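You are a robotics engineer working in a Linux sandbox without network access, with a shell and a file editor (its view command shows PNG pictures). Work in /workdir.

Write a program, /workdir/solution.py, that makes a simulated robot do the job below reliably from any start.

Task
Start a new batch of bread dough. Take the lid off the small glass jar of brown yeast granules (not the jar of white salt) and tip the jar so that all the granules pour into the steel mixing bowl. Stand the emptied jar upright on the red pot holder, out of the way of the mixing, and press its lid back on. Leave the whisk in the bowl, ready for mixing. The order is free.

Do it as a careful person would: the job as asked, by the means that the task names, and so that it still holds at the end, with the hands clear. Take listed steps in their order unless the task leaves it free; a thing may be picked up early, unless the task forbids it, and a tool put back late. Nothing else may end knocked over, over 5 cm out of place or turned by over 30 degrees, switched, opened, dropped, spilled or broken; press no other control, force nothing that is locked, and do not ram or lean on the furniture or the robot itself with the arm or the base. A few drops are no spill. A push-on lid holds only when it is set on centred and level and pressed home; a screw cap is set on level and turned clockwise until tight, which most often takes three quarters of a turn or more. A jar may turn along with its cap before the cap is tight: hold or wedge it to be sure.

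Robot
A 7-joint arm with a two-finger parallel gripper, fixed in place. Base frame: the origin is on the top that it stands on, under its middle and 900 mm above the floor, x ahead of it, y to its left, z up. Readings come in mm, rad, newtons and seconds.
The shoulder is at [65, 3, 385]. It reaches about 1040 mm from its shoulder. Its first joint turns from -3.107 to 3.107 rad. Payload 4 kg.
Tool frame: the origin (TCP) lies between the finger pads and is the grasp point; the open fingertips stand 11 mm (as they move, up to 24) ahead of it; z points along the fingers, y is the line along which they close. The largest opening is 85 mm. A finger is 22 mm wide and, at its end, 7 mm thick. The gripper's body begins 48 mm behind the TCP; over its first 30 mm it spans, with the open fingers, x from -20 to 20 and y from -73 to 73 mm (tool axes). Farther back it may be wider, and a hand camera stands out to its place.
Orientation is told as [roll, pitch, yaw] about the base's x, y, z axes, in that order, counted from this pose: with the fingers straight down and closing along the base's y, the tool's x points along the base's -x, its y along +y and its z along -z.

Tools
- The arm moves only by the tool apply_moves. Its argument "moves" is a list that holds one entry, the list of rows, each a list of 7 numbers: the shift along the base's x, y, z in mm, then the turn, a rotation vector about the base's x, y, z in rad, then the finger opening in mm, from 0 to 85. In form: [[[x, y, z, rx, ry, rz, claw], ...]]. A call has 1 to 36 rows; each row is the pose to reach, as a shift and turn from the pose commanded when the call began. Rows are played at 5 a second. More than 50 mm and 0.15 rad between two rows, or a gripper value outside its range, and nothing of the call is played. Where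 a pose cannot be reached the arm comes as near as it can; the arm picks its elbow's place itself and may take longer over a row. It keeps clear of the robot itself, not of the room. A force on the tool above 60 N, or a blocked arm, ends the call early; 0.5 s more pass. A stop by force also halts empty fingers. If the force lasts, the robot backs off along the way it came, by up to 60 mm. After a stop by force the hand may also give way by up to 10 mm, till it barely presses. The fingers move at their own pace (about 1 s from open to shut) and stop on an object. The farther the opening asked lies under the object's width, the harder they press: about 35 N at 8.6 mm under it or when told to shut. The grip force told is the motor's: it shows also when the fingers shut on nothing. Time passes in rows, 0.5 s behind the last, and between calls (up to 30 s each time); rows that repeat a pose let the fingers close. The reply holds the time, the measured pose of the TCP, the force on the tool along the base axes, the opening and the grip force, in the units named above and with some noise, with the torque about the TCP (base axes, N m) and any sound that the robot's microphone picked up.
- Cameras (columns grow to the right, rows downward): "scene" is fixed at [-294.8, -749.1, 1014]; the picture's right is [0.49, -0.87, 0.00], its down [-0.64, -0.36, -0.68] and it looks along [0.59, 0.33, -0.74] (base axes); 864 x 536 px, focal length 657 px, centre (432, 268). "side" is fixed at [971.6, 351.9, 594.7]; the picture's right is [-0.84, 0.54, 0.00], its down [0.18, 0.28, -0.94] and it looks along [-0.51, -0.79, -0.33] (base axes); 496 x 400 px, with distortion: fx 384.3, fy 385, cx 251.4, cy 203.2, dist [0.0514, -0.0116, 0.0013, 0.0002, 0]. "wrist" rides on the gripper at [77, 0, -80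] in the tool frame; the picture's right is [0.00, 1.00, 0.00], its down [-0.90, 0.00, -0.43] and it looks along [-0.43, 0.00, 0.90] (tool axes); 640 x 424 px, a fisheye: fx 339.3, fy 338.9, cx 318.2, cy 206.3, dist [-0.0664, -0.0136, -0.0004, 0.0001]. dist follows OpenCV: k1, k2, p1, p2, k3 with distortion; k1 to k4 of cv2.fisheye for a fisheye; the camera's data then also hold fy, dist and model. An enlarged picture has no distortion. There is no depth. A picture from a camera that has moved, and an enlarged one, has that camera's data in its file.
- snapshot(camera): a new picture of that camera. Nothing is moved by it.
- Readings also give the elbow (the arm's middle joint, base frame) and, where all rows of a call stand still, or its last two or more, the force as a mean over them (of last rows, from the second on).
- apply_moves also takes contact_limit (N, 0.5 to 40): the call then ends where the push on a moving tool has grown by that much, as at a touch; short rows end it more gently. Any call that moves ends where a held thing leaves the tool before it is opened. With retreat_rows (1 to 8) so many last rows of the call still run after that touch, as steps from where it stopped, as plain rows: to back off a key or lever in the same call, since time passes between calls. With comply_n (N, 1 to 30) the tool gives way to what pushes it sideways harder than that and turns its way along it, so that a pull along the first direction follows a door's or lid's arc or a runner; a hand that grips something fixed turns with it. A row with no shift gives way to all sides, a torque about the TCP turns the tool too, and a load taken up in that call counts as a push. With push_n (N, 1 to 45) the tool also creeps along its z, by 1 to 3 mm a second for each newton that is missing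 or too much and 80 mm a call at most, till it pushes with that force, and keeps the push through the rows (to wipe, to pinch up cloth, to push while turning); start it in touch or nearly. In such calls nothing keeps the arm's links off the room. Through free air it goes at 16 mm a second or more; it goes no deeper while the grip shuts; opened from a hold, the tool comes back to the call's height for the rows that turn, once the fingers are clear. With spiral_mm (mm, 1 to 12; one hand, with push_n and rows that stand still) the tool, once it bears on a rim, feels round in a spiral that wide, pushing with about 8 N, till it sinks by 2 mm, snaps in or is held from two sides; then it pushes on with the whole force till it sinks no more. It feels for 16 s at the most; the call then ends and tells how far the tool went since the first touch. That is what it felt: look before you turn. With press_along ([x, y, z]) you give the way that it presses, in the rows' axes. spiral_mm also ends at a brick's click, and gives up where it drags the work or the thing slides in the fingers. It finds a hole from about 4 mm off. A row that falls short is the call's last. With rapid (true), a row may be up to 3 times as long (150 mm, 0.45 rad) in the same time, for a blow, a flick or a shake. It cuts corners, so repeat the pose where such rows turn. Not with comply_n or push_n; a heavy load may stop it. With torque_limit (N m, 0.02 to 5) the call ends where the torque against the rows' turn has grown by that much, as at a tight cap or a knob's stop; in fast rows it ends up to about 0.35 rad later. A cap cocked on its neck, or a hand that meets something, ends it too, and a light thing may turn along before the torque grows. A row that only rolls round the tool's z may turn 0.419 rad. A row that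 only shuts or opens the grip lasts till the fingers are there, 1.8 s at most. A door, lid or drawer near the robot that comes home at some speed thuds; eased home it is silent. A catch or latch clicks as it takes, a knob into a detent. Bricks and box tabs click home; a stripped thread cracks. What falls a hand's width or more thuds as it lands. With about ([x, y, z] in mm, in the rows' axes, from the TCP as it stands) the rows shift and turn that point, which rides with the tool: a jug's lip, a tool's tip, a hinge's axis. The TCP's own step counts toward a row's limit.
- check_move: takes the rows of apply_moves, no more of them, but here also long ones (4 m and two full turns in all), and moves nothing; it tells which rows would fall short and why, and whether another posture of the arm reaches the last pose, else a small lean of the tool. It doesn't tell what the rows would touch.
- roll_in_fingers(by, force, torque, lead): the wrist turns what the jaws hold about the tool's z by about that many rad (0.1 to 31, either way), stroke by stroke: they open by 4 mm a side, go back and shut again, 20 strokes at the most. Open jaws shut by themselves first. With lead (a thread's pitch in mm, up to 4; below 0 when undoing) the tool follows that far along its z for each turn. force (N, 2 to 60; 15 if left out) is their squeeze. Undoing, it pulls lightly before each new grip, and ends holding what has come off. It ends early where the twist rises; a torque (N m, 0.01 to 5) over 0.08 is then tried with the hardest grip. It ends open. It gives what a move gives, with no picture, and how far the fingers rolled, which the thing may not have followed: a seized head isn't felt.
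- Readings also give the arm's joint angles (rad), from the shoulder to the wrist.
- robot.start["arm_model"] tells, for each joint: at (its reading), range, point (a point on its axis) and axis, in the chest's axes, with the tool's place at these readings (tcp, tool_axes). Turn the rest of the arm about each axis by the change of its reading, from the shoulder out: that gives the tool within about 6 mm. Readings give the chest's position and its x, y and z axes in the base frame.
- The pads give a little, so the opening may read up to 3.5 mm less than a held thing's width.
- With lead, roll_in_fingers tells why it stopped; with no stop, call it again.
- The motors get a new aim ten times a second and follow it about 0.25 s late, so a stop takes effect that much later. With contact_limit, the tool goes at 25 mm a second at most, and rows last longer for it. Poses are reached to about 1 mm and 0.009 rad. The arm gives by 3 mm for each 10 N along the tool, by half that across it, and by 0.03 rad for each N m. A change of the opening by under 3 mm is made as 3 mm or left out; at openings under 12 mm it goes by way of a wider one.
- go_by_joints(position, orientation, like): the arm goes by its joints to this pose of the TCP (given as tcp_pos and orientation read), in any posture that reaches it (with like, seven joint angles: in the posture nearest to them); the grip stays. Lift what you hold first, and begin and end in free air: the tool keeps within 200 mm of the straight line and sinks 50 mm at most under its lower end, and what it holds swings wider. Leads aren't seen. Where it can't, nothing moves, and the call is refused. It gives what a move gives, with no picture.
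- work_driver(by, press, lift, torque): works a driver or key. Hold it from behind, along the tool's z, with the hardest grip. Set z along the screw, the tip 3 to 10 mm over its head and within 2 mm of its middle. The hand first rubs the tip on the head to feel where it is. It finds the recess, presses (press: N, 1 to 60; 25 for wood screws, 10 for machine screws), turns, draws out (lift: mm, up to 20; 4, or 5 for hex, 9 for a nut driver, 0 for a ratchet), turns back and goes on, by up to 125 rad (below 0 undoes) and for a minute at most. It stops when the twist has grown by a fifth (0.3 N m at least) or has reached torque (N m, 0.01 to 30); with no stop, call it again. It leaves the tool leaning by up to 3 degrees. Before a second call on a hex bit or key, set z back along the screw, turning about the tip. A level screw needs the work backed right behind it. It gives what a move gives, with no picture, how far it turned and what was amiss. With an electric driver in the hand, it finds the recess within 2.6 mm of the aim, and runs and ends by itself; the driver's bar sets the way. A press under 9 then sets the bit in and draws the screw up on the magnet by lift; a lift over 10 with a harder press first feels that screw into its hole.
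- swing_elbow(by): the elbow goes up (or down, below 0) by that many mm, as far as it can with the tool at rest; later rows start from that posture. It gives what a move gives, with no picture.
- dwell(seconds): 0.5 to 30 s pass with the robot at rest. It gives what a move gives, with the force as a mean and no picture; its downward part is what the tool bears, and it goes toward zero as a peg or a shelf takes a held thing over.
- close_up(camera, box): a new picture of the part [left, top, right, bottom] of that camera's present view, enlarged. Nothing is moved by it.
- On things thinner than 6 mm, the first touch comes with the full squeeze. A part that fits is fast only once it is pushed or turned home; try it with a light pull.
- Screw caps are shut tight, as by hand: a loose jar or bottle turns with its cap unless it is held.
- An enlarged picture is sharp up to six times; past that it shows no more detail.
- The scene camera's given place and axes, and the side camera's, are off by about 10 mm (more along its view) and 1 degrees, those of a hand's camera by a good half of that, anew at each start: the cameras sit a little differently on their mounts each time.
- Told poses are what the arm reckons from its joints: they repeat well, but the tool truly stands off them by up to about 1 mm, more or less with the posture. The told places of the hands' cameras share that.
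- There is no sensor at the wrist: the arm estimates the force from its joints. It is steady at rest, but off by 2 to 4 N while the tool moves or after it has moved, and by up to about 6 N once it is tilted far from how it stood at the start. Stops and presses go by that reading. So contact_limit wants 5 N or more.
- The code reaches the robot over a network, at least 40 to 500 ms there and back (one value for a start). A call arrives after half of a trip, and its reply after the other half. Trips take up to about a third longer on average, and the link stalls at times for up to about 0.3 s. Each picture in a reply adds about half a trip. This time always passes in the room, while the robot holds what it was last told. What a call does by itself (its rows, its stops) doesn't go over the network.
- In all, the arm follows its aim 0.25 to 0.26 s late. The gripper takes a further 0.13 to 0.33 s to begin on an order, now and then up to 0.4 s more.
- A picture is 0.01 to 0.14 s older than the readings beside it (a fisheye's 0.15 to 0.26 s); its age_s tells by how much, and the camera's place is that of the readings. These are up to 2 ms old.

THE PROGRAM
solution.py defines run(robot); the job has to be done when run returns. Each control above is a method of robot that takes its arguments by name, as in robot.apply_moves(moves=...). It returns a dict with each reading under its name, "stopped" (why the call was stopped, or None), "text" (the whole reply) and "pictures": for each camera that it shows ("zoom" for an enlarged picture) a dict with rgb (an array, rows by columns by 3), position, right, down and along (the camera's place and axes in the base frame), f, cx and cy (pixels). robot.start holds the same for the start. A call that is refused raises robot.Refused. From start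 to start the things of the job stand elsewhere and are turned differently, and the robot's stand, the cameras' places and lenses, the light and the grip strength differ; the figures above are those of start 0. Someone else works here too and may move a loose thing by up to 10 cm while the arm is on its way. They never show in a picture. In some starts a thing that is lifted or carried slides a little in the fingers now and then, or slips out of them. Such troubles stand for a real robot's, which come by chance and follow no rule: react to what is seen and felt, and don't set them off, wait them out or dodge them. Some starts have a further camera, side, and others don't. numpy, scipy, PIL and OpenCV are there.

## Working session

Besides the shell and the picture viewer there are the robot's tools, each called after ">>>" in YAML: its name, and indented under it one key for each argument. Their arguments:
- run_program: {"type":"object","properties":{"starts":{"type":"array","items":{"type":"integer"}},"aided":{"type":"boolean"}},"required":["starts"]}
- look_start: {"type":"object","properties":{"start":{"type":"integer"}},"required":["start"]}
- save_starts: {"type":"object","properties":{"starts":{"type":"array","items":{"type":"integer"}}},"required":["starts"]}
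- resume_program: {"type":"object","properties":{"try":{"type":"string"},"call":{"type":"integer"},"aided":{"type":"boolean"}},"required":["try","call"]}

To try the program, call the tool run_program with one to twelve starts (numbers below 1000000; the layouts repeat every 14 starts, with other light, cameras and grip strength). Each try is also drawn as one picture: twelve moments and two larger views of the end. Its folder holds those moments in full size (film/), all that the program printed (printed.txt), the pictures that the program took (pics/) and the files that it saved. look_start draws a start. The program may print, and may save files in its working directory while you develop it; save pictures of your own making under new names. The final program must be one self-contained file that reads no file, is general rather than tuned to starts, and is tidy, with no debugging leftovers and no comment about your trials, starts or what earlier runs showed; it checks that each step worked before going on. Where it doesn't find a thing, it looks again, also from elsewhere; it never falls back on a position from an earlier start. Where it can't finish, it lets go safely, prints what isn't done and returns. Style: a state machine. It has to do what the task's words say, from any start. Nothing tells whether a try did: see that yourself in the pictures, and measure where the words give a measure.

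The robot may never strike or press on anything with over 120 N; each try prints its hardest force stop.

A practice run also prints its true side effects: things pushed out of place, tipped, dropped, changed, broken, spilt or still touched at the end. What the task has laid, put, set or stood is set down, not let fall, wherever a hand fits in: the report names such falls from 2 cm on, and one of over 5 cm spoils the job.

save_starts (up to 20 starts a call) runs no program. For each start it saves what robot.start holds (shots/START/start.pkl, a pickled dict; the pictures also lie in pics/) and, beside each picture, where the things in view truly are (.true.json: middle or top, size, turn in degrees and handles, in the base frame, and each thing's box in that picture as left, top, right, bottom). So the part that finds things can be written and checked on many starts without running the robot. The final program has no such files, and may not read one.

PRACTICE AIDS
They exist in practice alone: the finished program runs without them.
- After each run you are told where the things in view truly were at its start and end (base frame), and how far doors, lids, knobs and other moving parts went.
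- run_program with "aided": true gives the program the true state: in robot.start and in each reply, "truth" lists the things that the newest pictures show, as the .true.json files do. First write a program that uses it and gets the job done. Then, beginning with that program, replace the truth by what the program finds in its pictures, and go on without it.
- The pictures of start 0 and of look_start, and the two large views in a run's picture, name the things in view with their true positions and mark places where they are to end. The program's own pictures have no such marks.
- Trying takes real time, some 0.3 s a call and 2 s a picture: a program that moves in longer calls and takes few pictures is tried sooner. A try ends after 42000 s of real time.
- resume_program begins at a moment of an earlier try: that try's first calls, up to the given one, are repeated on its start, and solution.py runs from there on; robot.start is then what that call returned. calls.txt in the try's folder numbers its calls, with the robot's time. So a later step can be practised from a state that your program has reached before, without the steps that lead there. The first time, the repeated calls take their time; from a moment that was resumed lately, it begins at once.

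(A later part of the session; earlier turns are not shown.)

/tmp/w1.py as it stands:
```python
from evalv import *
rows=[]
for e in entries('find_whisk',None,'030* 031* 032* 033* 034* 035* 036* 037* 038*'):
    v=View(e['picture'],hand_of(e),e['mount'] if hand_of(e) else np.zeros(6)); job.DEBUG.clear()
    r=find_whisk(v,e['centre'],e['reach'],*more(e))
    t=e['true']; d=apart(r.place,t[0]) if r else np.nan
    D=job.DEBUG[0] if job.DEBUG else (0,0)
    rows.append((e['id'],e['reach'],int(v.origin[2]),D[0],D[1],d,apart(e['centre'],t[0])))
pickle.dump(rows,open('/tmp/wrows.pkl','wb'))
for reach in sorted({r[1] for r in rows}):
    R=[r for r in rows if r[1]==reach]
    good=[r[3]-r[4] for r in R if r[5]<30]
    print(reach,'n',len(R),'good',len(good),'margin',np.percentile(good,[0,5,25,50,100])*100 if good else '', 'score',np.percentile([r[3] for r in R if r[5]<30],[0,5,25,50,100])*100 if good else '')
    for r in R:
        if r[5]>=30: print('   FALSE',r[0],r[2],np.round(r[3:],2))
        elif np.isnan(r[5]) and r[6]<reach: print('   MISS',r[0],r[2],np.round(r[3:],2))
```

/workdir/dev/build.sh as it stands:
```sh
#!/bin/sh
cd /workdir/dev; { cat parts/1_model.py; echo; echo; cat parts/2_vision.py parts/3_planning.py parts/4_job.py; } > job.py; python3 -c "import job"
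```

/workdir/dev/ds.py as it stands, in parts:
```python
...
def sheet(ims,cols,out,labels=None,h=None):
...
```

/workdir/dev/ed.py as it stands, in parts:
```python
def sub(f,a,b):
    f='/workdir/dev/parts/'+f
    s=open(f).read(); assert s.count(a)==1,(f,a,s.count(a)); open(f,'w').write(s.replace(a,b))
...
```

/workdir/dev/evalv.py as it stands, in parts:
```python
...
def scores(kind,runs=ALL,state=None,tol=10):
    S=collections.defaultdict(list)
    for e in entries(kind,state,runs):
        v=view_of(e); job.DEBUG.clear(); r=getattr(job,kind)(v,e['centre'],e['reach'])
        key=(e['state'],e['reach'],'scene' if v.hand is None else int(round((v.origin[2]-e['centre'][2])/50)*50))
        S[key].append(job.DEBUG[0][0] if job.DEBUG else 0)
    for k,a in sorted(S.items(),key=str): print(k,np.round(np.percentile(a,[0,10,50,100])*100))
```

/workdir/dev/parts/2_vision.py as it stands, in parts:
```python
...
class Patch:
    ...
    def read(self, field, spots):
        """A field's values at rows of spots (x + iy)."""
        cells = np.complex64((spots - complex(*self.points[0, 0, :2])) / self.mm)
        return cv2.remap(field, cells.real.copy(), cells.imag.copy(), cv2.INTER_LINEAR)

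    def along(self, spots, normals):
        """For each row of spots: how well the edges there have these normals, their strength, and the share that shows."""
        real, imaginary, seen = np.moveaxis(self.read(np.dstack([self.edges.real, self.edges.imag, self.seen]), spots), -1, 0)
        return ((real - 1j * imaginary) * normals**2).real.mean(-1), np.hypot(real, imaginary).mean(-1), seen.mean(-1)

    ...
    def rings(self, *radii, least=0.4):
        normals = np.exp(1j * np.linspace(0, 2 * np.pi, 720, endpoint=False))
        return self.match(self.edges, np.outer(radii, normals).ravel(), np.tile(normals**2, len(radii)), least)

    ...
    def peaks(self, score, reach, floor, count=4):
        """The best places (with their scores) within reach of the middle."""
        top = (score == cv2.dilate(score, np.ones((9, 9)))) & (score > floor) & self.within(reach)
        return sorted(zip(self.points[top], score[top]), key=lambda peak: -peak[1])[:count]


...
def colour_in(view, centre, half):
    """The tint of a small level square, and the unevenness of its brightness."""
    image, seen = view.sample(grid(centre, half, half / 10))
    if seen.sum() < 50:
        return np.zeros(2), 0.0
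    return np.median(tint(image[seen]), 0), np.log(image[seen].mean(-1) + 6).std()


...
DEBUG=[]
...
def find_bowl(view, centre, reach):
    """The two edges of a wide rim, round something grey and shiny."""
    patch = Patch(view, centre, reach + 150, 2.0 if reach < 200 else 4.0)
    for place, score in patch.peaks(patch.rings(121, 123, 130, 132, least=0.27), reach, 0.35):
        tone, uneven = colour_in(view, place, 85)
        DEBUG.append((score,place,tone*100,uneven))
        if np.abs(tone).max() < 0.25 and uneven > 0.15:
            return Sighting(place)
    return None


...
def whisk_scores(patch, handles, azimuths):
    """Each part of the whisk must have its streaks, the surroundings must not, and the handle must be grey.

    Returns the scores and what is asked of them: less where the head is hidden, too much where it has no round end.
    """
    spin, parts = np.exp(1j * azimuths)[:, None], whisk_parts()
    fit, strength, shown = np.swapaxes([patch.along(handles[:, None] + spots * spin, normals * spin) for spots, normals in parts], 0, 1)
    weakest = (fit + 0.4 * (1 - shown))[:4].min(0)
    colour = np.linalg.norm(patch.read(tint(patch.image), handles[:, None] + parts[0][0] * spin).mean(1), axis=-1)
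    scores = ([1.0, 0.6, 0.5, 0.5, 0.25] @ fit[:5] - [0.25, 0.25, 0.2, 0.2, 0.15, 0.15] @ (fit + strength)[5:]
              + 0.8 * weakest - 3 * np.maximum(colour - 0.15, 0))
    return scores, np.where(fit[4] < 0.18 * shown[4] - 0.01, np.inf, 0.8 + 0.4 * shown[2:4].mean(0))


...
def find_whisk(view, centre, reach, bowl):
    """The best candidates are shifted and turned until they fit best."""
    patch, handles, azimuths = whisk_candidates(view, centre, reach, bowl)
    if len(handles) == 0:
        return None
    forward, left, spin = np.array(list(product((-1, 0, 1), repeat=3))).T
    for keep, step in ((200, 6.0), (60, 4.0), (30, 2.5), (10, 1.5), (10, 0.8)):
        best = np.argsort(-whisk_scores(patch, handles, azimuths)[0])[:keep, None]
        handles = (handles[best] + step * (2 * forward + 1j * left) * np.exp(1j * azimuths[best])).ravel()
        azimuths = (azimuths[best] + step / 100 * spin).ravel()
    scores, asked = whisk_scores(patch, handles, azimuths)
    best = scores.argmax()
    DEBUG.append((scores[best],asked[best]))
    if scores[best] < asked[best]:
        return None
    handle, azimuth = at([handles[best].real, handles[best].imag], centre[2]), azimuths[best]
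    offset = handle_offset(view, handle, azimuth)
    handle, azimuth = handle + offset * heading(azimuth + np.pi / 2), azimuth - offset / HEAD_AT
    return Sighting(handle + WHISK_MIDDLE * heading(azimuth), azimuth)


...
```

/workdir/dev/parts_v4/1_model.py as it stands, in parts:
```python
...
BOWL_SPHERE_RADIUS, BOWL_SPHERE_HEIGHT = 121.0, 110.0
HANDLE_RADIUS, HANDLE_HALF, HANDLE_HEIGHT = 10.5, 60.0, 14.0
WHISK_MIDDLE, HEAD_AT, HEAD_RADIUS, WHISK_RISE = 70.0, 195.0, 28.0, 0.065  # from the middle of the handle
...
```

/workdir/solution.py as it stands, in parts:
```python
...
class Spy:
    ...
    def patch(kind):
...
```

```bash
cd /workdir/dev; export PYTHONPATH=.:$PYTHONPATH; cat > /tmp/e.py <<'E'
from ed import *
sub('2_vision.py','''    Returns the scores and what is asked of them: less where the head is hidden, too much where it has no round end.
''','''    Returns the scores, what is asked of them (less where the head is hidden), and where the head lacks its round end.
''')
sub('2_vision.py','''    return scores, np.where(fit[4] < 0.18 * shown[4] - 0.01, np.inf, 0.8 + 0.4 * shown[2:4].mean(0))
''','''    return scores, 0.8 + 0.4 * shown[2:4].mean(0), fit[4] < 0.18 * shown[4] - 0.01
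''')
sub('2_vision.py','''    scores, asked = whisk_scores(patch, handles, azimuths)
''','''    scores, asked, endless = whisk_scores(patch, handles, azimuths)
''')
sub('2_vision.py','''    if scores[best] < asked[best]:
''','''    from_above = view.origin[2] > 250  # lower down, the raised end of the head is out of line
    if scores[best] < asked[best] or (from_above and endless[best]):
''')
E
python /tmp/e.py; sh build.sh; python /tmp/w1.py | grep -v FALSE
cat > final.sh <<'E'
#!/bin/sh
cd /workdir/dev; sh build.sh; grep -v DEBUG job.py > ../solution.py; cd ..; python3 -c "import solution"; rm -rf __pycache__
E
sh final.sh; cd ..; awk 'length>130{print FILENAME":"FNR": "length}' solution.py; python -m pyflakes solution.py 2>&1 | head; wc solution.py
```

```text
45.0 n 89 good 76 margin [ 16.3  27.2  38.3  54.8 108.5] score [ 96.3 107.2 119.8 136.2 226.8]
80.0 n 26 good 25 margin [ 62.8  74.4 110.1 126.1 163.2] score [154.2 162.1 230.1 245.3 283.2]
130.0 n 140 good 112 margin [ 26.1  50.3  77.9  96.4 146.3] score [121.  170.3 197.6 216.4 264.7]
750.0 n 24 good 18 margin [ 38.6  46.3  63.   74.5 112. ] score [143.6 156.3 174.8 192.7 231.9]
   MISS 031:134#30 604 [  1.4   1.1   nan 271. ]
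   MISS 032:129#30 603 [  1.5   1.2   nan 299.5]
   MISS 032:129#226 863 [  1.7   1.2   nan 299.5]
solution.py:511: 133
solution.py:527: 136
python3.13: No module named pyflakes
 1526  9531 75880 solution.py
```

```bash
cd /workdir; sed -n '511p;527p' solution.py; python - <<'E'
import ast,collections
t=ast.parse(open('solution.py').read())
names=collections.Counter()
for n in ast.walk(t):
    if isinstance(n,ast.Name) and isinstance(n.ctx,ast.Load): names[n.id]+=1
    if isinstance(n,ast.Attribute) and isinstance(n.ctx,ast.Load): names[n.attr]+=1
    if isinstance(n,ast.Constant) and isinstance(n.value,str): names[n.value]+=1
for n in ast.walk(t):
    if isinstance(n,(ast.FunctionDef,ast.ClassDef)) and not names[n.name]: print('unused def',n.name)
    if isinstance(n,ast.Name) and isinstance(n.ctx,ast.Store) and not names[n.id]: print('unused name',n.id,n.lineno)
    if isinstance(n,ast.Attribute) and isinstance(n.ctx,ast.Store) and not names[n.attr]: print('unused attr',n.attr,n.lineno)
    if isinstance(n,ast.FunctionDef):
        loads={m.id for m in ast.walk(n) if isinstance(m,ast.Name) and isinstance(m.ctx,ast.Load)}
        for m in ast.walk(n):
            if isinstance(m,ast.Name) and isinstance(m.ctx,ast.Store) and m.id not in loads and m.id!='_': print('unused local',n.name,m.id)
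        for a in n.args.args:
            if a.arg not in loads and a.arg!='self': print('unused arg',n.name,a.arg)
E
```

```text
        outline = [np.interp(x + dx, [60, 100, 140, 175, 200, 218, 228, 233], [3, 11, 21.5, 27, 26, 20, 11, 0]) for dx in (0, -2, 2)]
    fit, strength, shown = np.swapaxes([patch.along(handles[:, None] + spots * spin, normals * spin) for spots, normals in parts], 0, 1)
unused local find_bowl score
unused def __init__
unused def __init__
unused def __init__
unused def __init__
unused def __init__
unused name HANDLE_HALF 23
unused name _ 569
unused name _ 133
unused name _ 483
unused name _ 537
unused name _ 669
unused name _ 727
unused name _ 1088
unused name _ 1163
unused name _ 618
unused name _ 1259
unused name _ 1443
unused name _ 1471
unused name _ 411
unused name _ 1185
unused name _ 442
unused name _ 750
unused name _ 1359
```

```bash
cd /workdir/dev; export PYTHONPATH=.:$PYTHONPATH; cat > /tmp/e.py <<'E'
from ed import *
sub('1_model.py','HANDLE_RADIUS, HANDLE_HALF, HANDLE_HEIGHT = 10.5, 60.0, 14.0','HANDLE_RADIUS, HANDLE_HEIGHT = 10.5, 14.0')
sub('2_vision.py','''        outline = [np.interp(x + dx, [60, 100, 140, 175, 200, 218, 228, 233], [3, 11, 21.5, 27, 26, 20, 11, 0]) for dx in (0, -2, 2)]
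''','''        outline = [np.interp(x + dx, [60, 100, 140, 175, 200, 218, 228, 233], [3, 11, 21.5, 27, 26, 20, 11, 0])
                   for dx in (0, -2, 2)]
''')
sub('2_vision.py','''    fit, strength, shown = np.swapaxes([patch.along(handles[:, None] + spots * spin, normals * spin) for spots, normals in parts], 0, 1)
''','''    readings = [patch.along(handles[:, None] + spots * spin, normals * spin) for spots, normals in parts]
    fit, strength, shown = np.swapaxes(readings, 0, 1)
''')
sub('2_vision.py','''    for place, score in patch.peaks(patch.rings(121, 123, 130, 132, least=0.27), reach, 0.35):
        tone, uneven = colour_in(view, place, 85)
        DEBUG.append((score,place,tone*100,uneven))
''','''    for place, _ in patch.peaks(patch.rings(121, 123, 130, 132, least=0.27), reach, 0.35):
        tone, uneven = colour_in(view, place, 85)
        DEBUG.append((_,place,tone*100,uneven))
''')
E
python /tmp/e.py; sh final.sh; cd ..; grep -n -B4 -A2 'def redness' solution.py; awk 'length>120' solution.py | wc -l
```

```text
471-    usual = colour_in(view, at(rim, PAD_HEIGHT), 60)[0]
472-    return np.sum(inside & (red < 0.6 * usual[0]) & (yellow > usual[1] + 0.15)) * 0.25**2 > 2.0
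473-
474-
475:def redness(image):
476-    return tint(image) @ np.float32([1, -1])
477-
24
```

>>> run_program:
  starts: [696242,874743,466462,712695,201122,471533]

```text
start 696242: the program ran to its end; ended at 332 s after 172 calls; force stops 0; side effects: none; picture: runs/039_start696242/film.png
truly, at the start (base frame, mm): dried yeast jar middle [600.0, 0.0, 37.0], turned 180.0 degrees; steel mixing bowl middle [850.0, -10.0, 63.0], turned 180.0 degrees; pot holder middle [436.0, 54.0, 6.0], turned -175.0 degrees; whisk middle [645.0, -230.0, 27.0], turned 180.0 degrees
truly, at the end (base frame, mm): dried yeast jar middle [435.0, 69.0, 47.0], turned 105.0 degrees; steel mixing bowl middle [850.0, -10.0, 63.0], turned 180.0 degrees; pot holder middle [436.0, 54.0, 6.0], turned -175.0 degrees; whisk middle [891.0, 23.0, 98.0], turned -140.0 degrees; kitchen scale tare button middle [836.0, -167.0, 19.0], slid to -0.0 (shut 0.0, open 2.0); kitchen scale middle [895.0, -250.0, 9.0], turned -177.0 degrees
truly, parts that move: kitchen scale tare button slides from 0 (shut) to 2 (open) mm: -0 at the start, -0 to -0 on the way, -0 at the end; middle bench cupboard drawer slides from 0 (shut) to 475 (open) mm: 0 at the start, 0 to 0 on the way, 0 at the end; dial turns from 0 (shut) to 355 (open) degrees: 0 at the start, 0 to 0 on the way, 0 at the end
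grip_jar: the open jar is not under the hand
The job is done.

start 874743: the program ran to its end; ended at 337 s after 163 calls; force stops 0; side effects: none; picture: runs/039_start874743/film.png
truly, at the start (base frame, mm): dried yeast jar middle [424.0, 424.0, 37.0], turned -135.0 degrees; steel mixing bowl middle [641.0, 700.0, 63.0], turned 48.0 degrees; pot holder middle [229.0, 229.0, 6.0], turned 63.0 degrees; whisk middle [618.0, 294.0, 27.0], turned -135.0 degrees; lid middle [424.0, 424.0, 77.0], turned -135.0 degrees
truly, at the end (base frame, mm): dried yeast jar middle [244.0, 223.0, 47.0], turned -104.0 degrees; steel mixing bowl middle [640.0, 700.0, 63.0], turned 48.0 degrees; pot holder middle [229.0, 229.0, 6.0], turned 63.0 degrees; whisk middle [684.0, 666.0, 94.0], turned 142.0 degrees; kitchen scale tare button middle [709.0, 473.0, 19.0], slid to -0.0 (shut 0.0, open 2.0); kitchen scale middle [810.0, 456.0, 9.0], turned -132.0 degrees
truly, parts that move: kitchen scale tare button slides from 0 (shut) to 2 (open) mm: -0 at the start, -0 to -0 on the way, -0 at the end; middle bench cupboard drawer slides from 0 (shut) to 475 (open) mm: 0 at the start, 0 to 0 on the way, 0 at the end; top left bench unit drawer slides from 0 (shut) to 475 (open) mm: 0 at the start, 0 to 0 on the way, 0 at the end; dial turns from 0 (shut) to 355 (open) degrees: 0 at the start, 0 to 0 on the way, 0 at the end; second left bench unit drawer slides from 0 (shut) to 475 (open) mm: 0 at the start, 0 to 0 on the way, 0 at the end
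The job is done.

start 466462: the program ran to its end; ended at 286 s after 155 calls; force stops 0; side effects: none; picture: runs/039_start466462/film.png
truly, at the start (base frame, mm): dried yeast jar middle [700.0, -50.0, 37.0], turned 180.0 degrees; steel mixing bowl middle [1001.0, -29.0, 63.0], turned 92.0 degrees; pot holder middle [527.0, -68.0, 6.0], turned 17.0 degrees; whisk middle [745.0, -280.0, 27.0], turned 180.0 degrees; dough ball middle [439.0, -401.0, 25.0]; dough ball middle [381.0, -397.0, 28.0]; plastic dough tub middle [583.0, -468.0, 63.0], turned 72.0 degrees; glass baking dish middle [375.0, -431.0, 32.0], turned 83.0 degrees; dough ball middle [388.0, -466.0, 27.0]; terry towel middle [412.0, -432.0, 3.0], its own corners [[738.0, -321.0, 7.0], [140.0, -285.0, 5.0], [97.0, -554.0, 6.0], [694.0, -591.0, 3.0]], 100% lying open; dough ball middle [321.0, -452.0, 28.0]; bread dough middle [569.0, -471.0, 21.0]
truly, at the end (base frame, mm): dried yeast jar middle [533.0, -79.0, 47.0], turned 131.0 degrees; steel mixing bowl middle [1001.0, -38.0, 63.0], turned 87.0 degrees; pot holder middle [527.0, -68.0, 6.0], turned 17.0 degrees; whisk middle [1023.0, -2.0, 103.0], turned -122.0 degrees; kitchen scale tare button middle [935.0, -217.0, 19.0], slid to -0.0 (shut 0.0, open 2.0); kitchen scale middle [995.0, -300.0, 9.0], turned -177.0 degrees
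truly, parts that move: middle bench cupboard drawer slides from 0 (shut) to 475 (open) mm: 0 at the start, 0 to 0 on the way, 0 at the end; kitchen scale tare button slides from 0 (shut) to 2 (open) mm: -0 at the start, -0 to -0 on the way, -0 at the end; top left bench unit drawer slides from 0 (shut) to 475 (open) mm: 0 at the start, 0 to 0 on the way, 0 at the end; second left bench unit drawer slides from 0 (shut) to 475 (open) mm: 0 at the start, 0 to 0 on the way, 0 at the end; dial turns from 0 (shut) to 355 (open) degrees: 0 at the start, 0 to 0 on the way, 0 at the end
The job is done.

start 712695: the program ran to its end; ended at 314 s after 161 calls; force stops 0; side effects: none; picture: runs/039_start712695/film.png
truly, at the start (base frame, mm): dried yeast jar middle [650.0, 0.0, 37.0], turned 180.0 degrees; steel mixing bowl middle [900.0, -10.0, 63.0], turned 180.0 degrees; pot holder middle [381.0, 21.0, 6.0], turned 157.0 degrees; whisk middle [695.0, -230.0, 27.0], turned 180.0 degrees
truly, at the end (base frame, mm): dried yeast jar middle [387.0, 34.0, 47.0], turned 136.0 degrees; steel mixing bowl middle [900.0, -10.0, 63.0], turned 180.0 degrees; pot holder middle [381.0, 21.0, 6.0], turned 157.0 degrees; whisk middle [940.0, 21.0, 99.0], turned -142.0 degrees; kitchen scale tare button middle [886.0, -167.0, 19.0], slid to -0.0 (shut 0.0, open 2.0); kitchen scale middle [945.0, -250.0, 9.0], turned -177.0 degrees
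truly, parts that move: middle bench cupboard drawer slides from 0 (shut) to 475 (open) mm: 0 at the start, 0 to 0 on the way, 0 at the end; kitchen scale tare button slides from 0 (shut) to 2 (open) mm: -0 at the start, -0 to -0 on the way, -0 at the end; top left bench unit drawer slides from 0 (shut) to 475 (open) mm: 0 at the start, 0 to 0 on the way, 0 at the end; dial turns from 0 (shut) to 355 (open) degrees: 0 at the start, 0 to 0 on the way, 0 at the end; second left bench unit drawer slides from 0 (shut) to 475 (open) mm: 0 at the start, 0 to 0 on the way, 0 at the end
The job is done.

start 201122: the program ran to its end; ended at 392 s after 189 calls; force stops 0; side effects: none; picture: runs/039_start201122/film.png
truly, at the start (base frame, mm): dried yeast jar middle [700.0, -50.0, 37.0], turned 180.0 degrees; steel mixing bowl middle [950.0, -60.0, 63.0], turned 180.0 degrees; pot holder middle [432.0, 3.0, 6.0], turned -17.0 degrees; whisk middle [785.0, -391.0, 27.0], turned -102.0 degrees; dough ball middle [381.0, -397.0, 28.0]; dough ball middle [439.0, -401.0, 25.0]; lid middle [700.0, -50.0, 77.0], turned 180.0 degrees
truly, at the end (base frame, mm): dried yeast jar middle [426.0, -5.0, 47.0], turned 144.0 degrees; steel mixing bowl middle [950.0, -60.0, 63.0], turned 180.0 degrees; pot holder middle [432.0, 3.0, 6.0], turned -17.0 degrees; whisk middle [922.0, -108.0, 96.0], turned 55.0 degrees; kitchen scale middle [995.0, -300.0, 9.0], turned -177.0 degrees
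truly, parts that move: middle bench cupboard drawer slides from 0 (shut) to 475 (open) mm: 0 at the start, 0 to 0 on the way, 0 at the end; kitchen scale tare button slides from 0 (shut) to 2 (open) mm: -0 at the start, -0 to -0 on the way, -0 at the end; top left bench unit drawer slides from 0 (shut) to 475 (open) mm: 0 at the start, 0 to 0 on the way, 0 at the end; dial turns from 0 (shut) to 355 (open) degrees: 0 at the start, 0 to 0 on the way, 0 at the end
The job is done.

start 471533: the program ran to its end; ended at 448 s after 225 calls; force stops 0; side effects: none; picture: runs/039_start471533/film.png
truly, at the start (base frame, mm): dried yeast jar middle [424.0, 354.0, 37.0], turned -135.0 degrees; steel mixing bowl middle [686.0, 678.0, 63.0], turned -44.0 degrees; pot holder middle [271.0, 132.0, 6.0], turned 127.0 degrees; whisk middle [750.0, 144.0, 27.0], turned 136.0 degrees
truly, at the end (base frame, mm): dried yeast jar middle [280.0, 141.0, 47.0], turned -175.0 degrees; steel mixing bowl middle [684.0, 680.0, 63.0], turned -43.0 degrees; pot holder middle [271.0, 132.0, 6.0], turned 127.0 degrees; whisk middle [728.0, 639.0, 97.0], turned 118.0 degrees; kitchen scale tare button middle [709.0, 402.0, 19.0], slid to -0.0 (shut 0.0, open 2.0); wooden spoon middle [901.0, 598.0, 8.0], turned 41.0 degrees; kitchen scale middle [810.0, 386.0, 9.0], turned -132.0 degrees
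truly, parts that move: middle bench cupboard drawer slides from 0 (shut) to 475 (open) mm: 0 at the start, 0 to 0 on the way, 0 at the end; kitchen scale tare button slides from 0 (shut) to 2 (open) mm: -0 at the start, -0 to -0 on the way, -0 at the end; top left bench unit drawer slides from 0 (shut) to 475 (open) mm: 0 at the start, 0 to 0 on the way, 0 at the end; second left bench unit drawer slides from 0 (shut) to 475 (open) mm: 0 at the start, 0 to 0 on the way, 0 at the end; dial turns from 0 (shut) to 355 (open) degrees: 0 at the start, 0 to 0 on the way, 0 at the end
pour: the open jar has left the fingers
place_whisk: the whisk has left the fingers
check_whisk: the whisk is not seen in the bowl
The job is done.
```

View /workdir/runs/039_start471533/film.png

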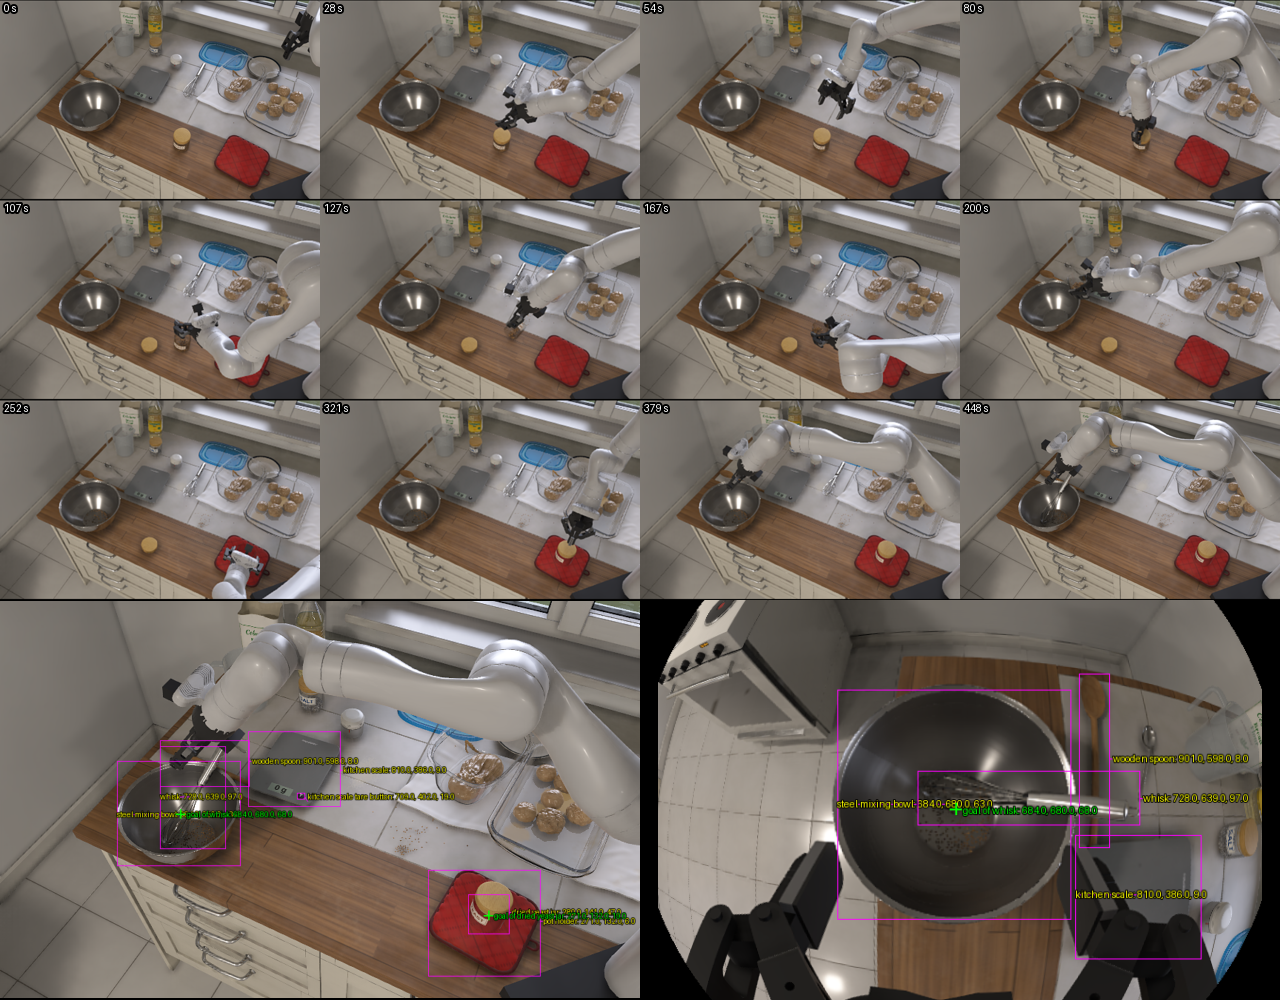

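```bash
cd /workdir/runs/039_start471533; ls . film; ls pics | wc -l; ls pics | tail -8; cut -c1-200 calls.txt | sed -n '1,5p;55,75p'
```

```text
.:
calls.txt
film
film.png
pics
printed.txt
solution.py

film:
00_0s.png
01_28s.png
02_54s.png
03_80s.png
04_107s.png
05_127s.png
06_167s.png
07_200s.png
08_252s.png
09_321s.png
10_379s.png
11_448s.png
100
238_wrist.json
238_wrist.png
246_wrist.json
246_wrist.png
248_wrist.json
248_wrist.png
261_wrist.json
261_wrist.png
1 0.1 s snapshot
2 8.5 s go_by_joints
3 9.7 s apply_moves
4 9.7 s snapshot
5 19.8 s go_by_joints
55 109.5 s apply_moves
56 109.5 s snapshot
57 113.6 s apply_moves
58 115.3 s apply_moves
59 116.7 s apply_moves
60 118.2 s apply_moves
61 120.4 s apply_moves
62 121.9 s apply_moves
63 127.2 s go_by_joints
64 128.3 s apply_moves
65 128.4 s snapshot
66 134.5 s go_by_joints
67 135.7 s apply_moves
68 135.7 s snapshot
69 139.7 s go_by_joints
70 141.3 s apply_moves
71 141.3 s snapshot
72 145.6 s apply_moves
73 146.4 s apply_moves
74 150.0 s go_by_joints
75 151.5 s apply_moves
```

```bash
cd /workdir/dev; cat > chk.py <<'E'
# per try: the emptied jar (zoom), the closed jar at the end (scene), the bowl at the end (wrist)
import sys,glob,json,cv2,numpy as np
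from ds import sheet
ims=[];labels=[]
rd=lambda f:cv2.imread(f)[...,::-1]
for d in sorted(sum((glob.glob(f'/workdir/runs/{p}') for p in sys.argv[1:]),[])):
    zooms=sorted(glob.glob(d+'/pics/*zoom*.png')); wr=sorted(glob.glob(d+'/pics/*wrist.png')); end=rd(sorted(glob.glob(d+'/film/*.png'))[-1])
    def red(f): im=rd(f).astype(float); return np.mean((im[...,0]>1.5*im[...,1])&(im[...,0]>1.5*im[...,2]))
    z=[f for f in zooms if red(f)>0.4]
    z=rd(z[-2] if len(z)>1 else (z or zooms)[-1]); s=min(z.shape[:2]); z=z[:s,:s]
    e=end.astype(float); m=((e[...,0]>1.9*e[...,1]+10)&(e[...,0]>1.7*e[...,2])).astype(np.uint8)
    n,lab,st,c=cv2.connectedComponentsWithStats(cv2.morphologyEx(m,cv2.MORPH_CLOSE,np.ones((5,5)))); k=1+np.argmax(st[1:,4]); x,y=st[k,:2]+st[k,2:4]//2; h=int(max(st[k,2:4])*0.55)
    crop=np.pad(end,((200,200),(200,200),(0,0)))[y+190-h:y+190+h,x+200-h:x+200+h]
    w=rd(wr[-1])[30:390,140:500]
    ims+=[z,crop,w]; labels+=[d.split('start')[-1],'','']
sheet(ims,9,'/tmp/v/a.png',labels,170)
E
export PYTHONPATH=.:$PYTHONPATH; python chk.py '039*'; python -c "
import numpy as np
r=np.random.default_rng(5); print([int(14*r.integers(1000,70000)+k%14) for k in range(56)])"
```

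```text
[661976, 791631, 35884, 794461, 466904, 511803, 622810, 290087, 960226, 66103, 282474, 384339, 565766, 408589, 140602, 57723, 14982, 61099, 157756, 979207, 198484, 644189, 738746, 240543, 286646, 434165, 268294, 955065, 185668, 881147, 784562, 829517, 125794, 393055, 620682, 490259, 657224, 667683, 654384, 72741, 940490, 550717, 886788, 276221, 363218, 863733, 194548, 76025, 375192, 670089, 132098, 854513, 343458, 233587, 539950, 879003]
```

View /tmp/v/a.png

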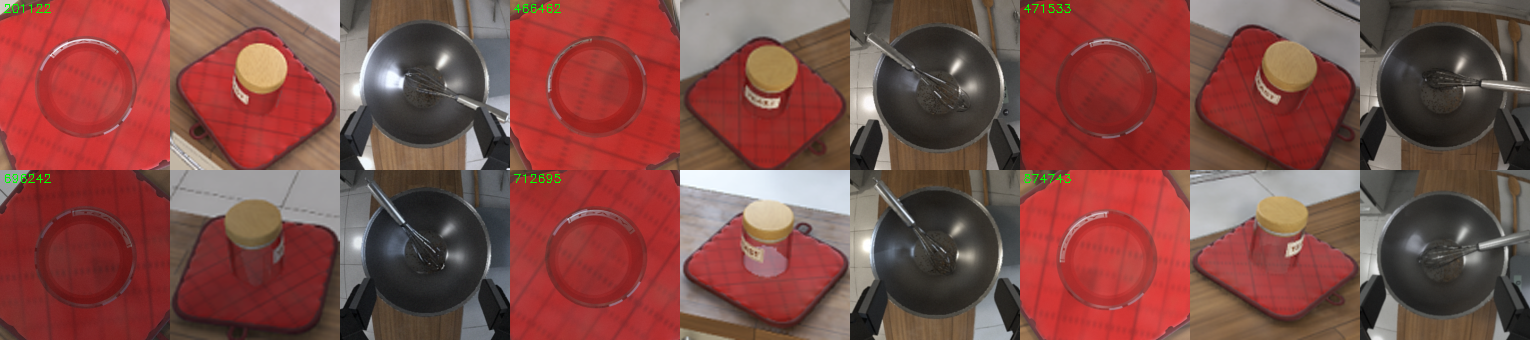

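>>> run_program:
  starts: [661976,791631,35884,794461,466904,511803,622810,290087]

```text
start 661976: the program ran to its end; ended at 396 s after 204 calls; force stops 0; side effects: none; picture: runs/040_start661976/film.png
truly, at the start (base frame, mm): dried yeast jar middle [424.0, -495.0, 37.0], turned 135.0 degrees; steel mixing bowl middle [720.0, -764.0, 63.0], turned -137.0 degrees; pot holder middle [135.0, -231.0, 6.0], turned 84.0 degrees; whisk middle [355.0, -704.0, 27.0], turned 55.0 degrees
truly, at the end (base frame, mm): dried yeast jar middle [159.0, -253.0, 47.0], turned 40.0 degrees; steel mixing bowl middle [721.0, -763.0, 63.0], turned -137.0 degrees; pot holder middle [135.0, -231.0, 6.0], turned 84.0 degrees; whisk middle [680.0, -770.0, 104.0], turned 10.0 degrees; kitchen scale tare button middle [473.0, -780.0, 19.0], slid to -0.0 (shut 0.0, open 2.0); kitchen scale middle [456.0, -880.0, 9.0], turned 138.0 degrees
truly, parts that move: middle bench cupboard drawer slides from 0 (shut) to 475 (open) mm: 0 at the start, 0 to 0 on the way, 0 at the end; kitchen scale tare button slides from 0 (shut) to 2 (open) mm: -0 at the start, -0 to -0 on the way, -0 at the end; top left bench unit drawer slides from 0 (shut) to 475 (open) mm: 0 at the start, 0 to 0 on the way, 0 at the end; second left bench unit drawer slides from 0 (shut) to 475 (open) mm: 0 at the start, 0 to 0 on the way, 0 at the end; dial turns from 0 (shut) to 355 (open) degrees: 0 at the start, 0 to 0 on the way, 0 at the end
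The job is done.

start 791631: the program ran to its end; ended at 340 s after 159 calls; force stops 0; side effects: none; picture: runs/040_start791631/film.png
truly, at the start (base frame, mm): dried yeast jar middle [700.0, 0.0, 37.0], turned 180.0 degrees; steel mixing bowl middle [971.0, 57.0, 63.0], turned -179.0 degrees; pot holder middle [342.0, 34.0, 6.0], turned 110.0 degrees; whisk middle [745.0, -230.0, 27.0], turned 180.0 degrees
truly, at the end (base frame, mm): dried yeast jar middle [353.0, 42.0, 47.0], turned 73.0 degrees; steel mixing bowl middle [971.0, 57.0, 63.0], turned -179.0 degrees; pot holder middle [342.0, 34.0, 6.0], turned 110.0 degrees; whisk middle [1008.0, 27.0, 103.0], turned 123.0 degrees; kitchen scale tare button middle [936.0, -167.0, 19.0], slid to -0.0 (shut 0.0, open 2.0)
truly, parts that move: middle bench cupboard drawer slides from 0 (shut) to 475 (open) mm: 0 at the start, 0 to 0 on the way, 0 at the end; kitchen scale tare button slides from 0 (shut) to 2 (open) mm: -0 at the start, -0 to -0 on the way, -0 at the end; top left bench unit drawer slides from 0 (shut) to 475 (open) mm: 0 at the start, 0 to 0 on the way, 0 at the end; dial turns from 0 (shut) to 355 (open) degrees: 0 at the start, 0 to 0 on the way, 0 at the end; second left bench unit drawer slides from 0 (shut) to 475 (open) mm: 0 at the start, 0 to 0 on the way, 0 at the end
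The job is done.

start 35884: the program ran to its end; ended at 358 s after 159 calls; force stops 0; side effects: none; picture: runs/040_start35884/film.png
truly, at the start (base frame, mm): dried yeast jar middle [700.0, 0.0, 37.0], turned 180.0 degrees; steel mixing bowl middle [992.0, 42.0, 63.0], turned -101.0 degrees; pot holder middle [293.0, -5.0, 6.0], turned -93.0 degrees; whisk middle [745.0, -230.0, 27.0], turned 180.0 degrees
truly, at the end (base frame, mm): dried yeast jar middle [282.0, -3.0, 47.0], turned 130.0 degrees; steel mixing bowl middle [992.0, 42.0, 63.0], turned -101.0 degrees; pot holder middle [293.0, -5.0, 6.0], turned -93.0 degrees; whisk middle [1026.0, 69.0, 101.0], turned -129.0 degrees; kitchen scale tare button middle [936.0, -167.0, 19.0], slid to -0.0 (shut 0.0, open 2.0); kitchen scale middle [995.0, -250.0, 9.0], turned -177.0 degrees
truly, parts that move: middle bench cupboard drawer slides from 0 (shut) to 475 (open) mm: 0 at the start, 0 to 0 on the way, 0 at the end; kitchen scale tare button slides from 0 (shut) to 2 (open) mm: -0 at the start, -0 to -0 on the way, -0 at the end; top left bench unit drawer slides from 0 (shut) to 475 (open) mm: 0 at the start, 0 to 0 on the way, 0 at the end; dial turns from 0 (shut) to 355 (open) degrees: 0 at the start, 0 to 0 on the way, 0 at the end
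The job is done.

start 794461: the program ran to its end; ended at 327 s after 163 calls; force stops 0; side effects: none; picture: runs/040_start794461/film.png
truly, at the start (base frame, mm): dried yeast jar middle [650.0, 0.0, 37.0], turned 180.0 degrees; steel mixing bowl middle [900.0, -10.0, 63.0], turned 180.0 degrees; pot holder middle [392.0, 30.0, 6.0], turned -157.0 degrees; whisk middle [695.0, -230.0, 27.0], turned 180.0 degrees
truly, at the end (base frame, mm): dried yeast jar middle [390.0, 40.0, 47.0], turned 65.0 degrees; steel mixing bowl middle [900.0, -10.0, 63.0], turned 180.0 degrees; pot holder middle [392.0, 30.0, 6.0], turned -157.0 degrees; whisk middle [938.0, 27.0, 98.0], turned -131.0 degrees; kitchen scale middle [945.0, -250.0, 9.0], turned -177.0 degrees
truly, parts that move: middle bench cupboard drawer slides from 0 (shut) to 475 (open) mm: 0 at the start, 0 to 0 on the way, 0 at the end; kitchen scale tare button slides from 0 (shut) to 2 (open) mm: -0 at the start, -0 to -0 on the way, -0 at the end; top left bench unit drawer slides from 0 (shut) to 475 (open) mm: 0 at the start, 0 to 0 on the way, 0 at the end; dial turns from 0 (shut) to 355 (open) degrees: 0 at the start, 0 to 0 on the way, 0 at the end; second left bench unit drawer slides from 0 (shut) to 475 (open) mm: 0 at the start, 0 to 0 on the way, 0 at the end
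The job is done.

start 466904: the program ran to its end; ended at 318 s after 157 calls; force stops 0; side effects: none; picture: runs/040_start466904/film.png
truly, at the start (base frame, mm): dried yeast jar middle [700.0, 0.0, 37.0], turned 180.0 degrees; steel mixing bowl middle [950.0, -10.0, 63.0], turned 180.0 degrees; pot holder middle [423.0, 21.0, 6.0], turned -147.0 degrees; whisk middle [745.0, -230.0, 27.0], turned 180.0 degrees; lid middle [700.0, 0.0, 77.0], turned 180.0 degrees
truly, at the end (base frame, mm): dried yeast jar middle [417.0, 34.0, 47.0], turned 116.0 degrees; steel mixing bowl middle [949.0, -11.0, 63.0], turned 180.0 degrees; pot holder middle [423.0, 21.0, 6.0], turned -147.0 degrees; whisk middle [983.0, -11.0, 107.0], turned 179.0 degrees; kitchen scale middle [995.0, -250.0, 9.0], turned -177.0 degrees
truly, parts that move: middle bench cupboard drawer slides from 0 (shut) to 475 (open) mm: 0 at the start, 0 to 0 on the way, 0 at the end; kitchen scale tare button slides from 0 (shut) to 2 (open) mm: -0 at the start, -0 to -0 on the way, -0 at the end; top left bench unit drawer slides from 0 (shut) to 475 (open) mm: 0 at the start, 0 to 0 on the way, 0 at the end; dial turns from 0 (shut) to 355 (open) degrees: 0 at the start, 0 to 0 on the way, 0 at the end; second left bench unit drawer slides from 0 (shut) to 475 (open) mm: 0 at the start, 0 to 0 on the way, 0 at the end
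The job is done.

start 511803: the program ran to its end; ended at 331 s after 157 calls; force stops 0; side effects: none; picture: runs/040_start511803/film.png
truly, at the start (base frame, mm): dried yeast jar middle [750.0, 0.0, 37.0], turned 180.0 degrees; steel mixing bowl middle [952.0, 34.0, 63.0], turned 171.0 degrees; pot holder middle [325.0, 9.0, 6.0], turned -132.0 degrees; whisk middle [795.0, -230.0, 27.0], turned 180.0 degrees; lid middle [750.0, 0.0, 77.0], turned 180.0 degrees
truly, at the end (base frame, mm): dried yeast jar middle [317.0, 21.0, 47.0], turned 125.0 degrees; steel mixing bowl middle [951.0, 34.0, 63.0], turned 171.0 degrees; pot holder middle [325.0, 9.0, 6.0], turned -132.0 degrees; whisk middle [985.0, 34.0, 108.0], turned 179.0 degrees; kitchen scale tare button middle [986.0, -167.0, 19.0], slid to -0.0 (shut 0.0, open 2.0)
truly, parts that move: middle bench cupboard drawer slides from 0 (shut) to 475 (open) mm: 0 at the start, 0 to 0 on the way, 0 at the end; kitchen scale tare button slides from 0 (shut) to 2 (open) mm: -0 at the start, -0 to -0 on the way, -0 at the end; top left bench unit drawer slides from 0 (shut) to 475 (open) mm: 0 at the start, 0 to 0 on the way, 0 at the end; dial turns from 0 (shut) to 355 (open) degrees: 0 at the start, 0 to 0 on the way, 0 at the end; second left bench unit drawer slides from 0 (shut) to 475 (open) mm: 0 at the start, 0 to 0 on the way, 0 at the end
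The job is done.

start 622810: the program ran to its end; ended at 378 s after 183 calls; force stops 0; side effects: none; picture: runs/040_start622810/film.png
truly, at the start (base frame, mm): dried yeast jar middle [750.0, 0.0, 37.0], turned 180.0 degrees; steel mixing bowl middle [1043.0, 25.0, 63.0], turned -173.0 degrees; pot holder middle [530.0, -35.0, 6.0], turned 74.0 degrees; whisk middle [795.0, -230.0, 27.0], turned 180.0 degrees
truly, at the end (base frame, mm): dried yeast jar middle [542.0, -35.0, 47.0], turned 136.0 degrees; steel mixing bowl middle [1043.0, 25.0, 63.0], turned -173.0 degrees; pot holder middle [530.0, -35.0, 6.0], turned 74.0 degrees; whisk middle [1004.0, -14.0, 95.0], turned 44.0 degrees; kitchen scale tare button middle [986.0, -167.0, 19.0], slid to -0.0 (shut 0.0, open 2.0); kitchen scale middle [1045.0, -250.0, 9.0], turned -177.0 degrees
truly, parts that move: middle bench cupboard drawer slides from 0 (shut) to 475 (open) mm: 0 at the start, 0 to 0 on the way, 0 at the end; kitchen scale tare button slides from 0 (shut) to 2 (open) mm: -0 at the start, -0 to -0 on the way, -0 at the end; top left bench unit drawer slides from 0 (shut) to 475 (open) mm: 0 at the start, 0 to 0 on the way, 0 at the end; dial turns from 0 (shut) to 355 (open) degrees: 0 at the start, 0 to 0 on the way, 0 at the end; second left bench unit drawer slides from 0 (shut) to 475 (open) mm: 0 at the start, 0 to 0 on the way, 0 at the end
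The job is done.

start 290087: the program ran to its end; ended at 352 s after 186 calls; force stops 0; side effects: none; picture: runs/040_start290087/film.png
truly, at the start (base frame, mm): dried yeast jar middle [750.0, 0.0, 37.0], turned 180.0 degrees; steel mixing bowl middle [1053.0, 31.0, 63.0], turned -83.0 degrees; pot holder middle [449.0, 15.0, 6.0], turned 78.0 degrees; whisk middle [795.0, -230.0, 27.0], turned 180.0 degrees; lid middle [750.0, 0.0, 77.0], turned 180.0 degrees
truly, at the end (base frame, mm): dried yeast jar middle [461.0, 12.0, 47.0], turned 148.0 degrees; steel mixing bowl middle [1053.0, 31.0, 63.0], turned -83.0 degrees; pot holder middle [449.0, 15.0, 6.0], turned 78.0 degrees; whisk middle [1022.0, -14.0, 98.0], turned 39.0 degrees; kitchen scale tare button middle [986.0, -167.0, 19.0], slid to -0.0 (shut 0.0, open 2.0); kitchen scale middle [1045.0, -250.0, 9.0], turned -177.0 degrees
truly, parts that move: middle bench cupboard drawer slides from 0 (shut) to 475 (open) mm: 0 at the start, 0 to 0 on the way, 0 at the end; kitchen scale tare button slides from 0 (shut) to 2 (open) mm: -0 at the start, -0 to -0 on the way, -0 at the end; top left bench unit drawer slides from 0 (shut) to 475 (open) mm: 0 at the start, 0 to 0 on the way, 0 at the end; dial turns from 0 (shut) to 355 (open) degrees: 0 at the start, 0 to 0 on the way, 0 at the end; second left bench unit drawer slides from 0 (shut) to 475 (open) mm: 0 at the start, 0 to 0 on the way, 0 at the end
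The job is done.
```

```bash
cd /workdir/dev; export PYTHONPATH=.:$PYTHONPATH; python chk.py '040*'; cd ..; cmp solution.py runs/040_start290087/solution.py && echo same
```

```text
same
```

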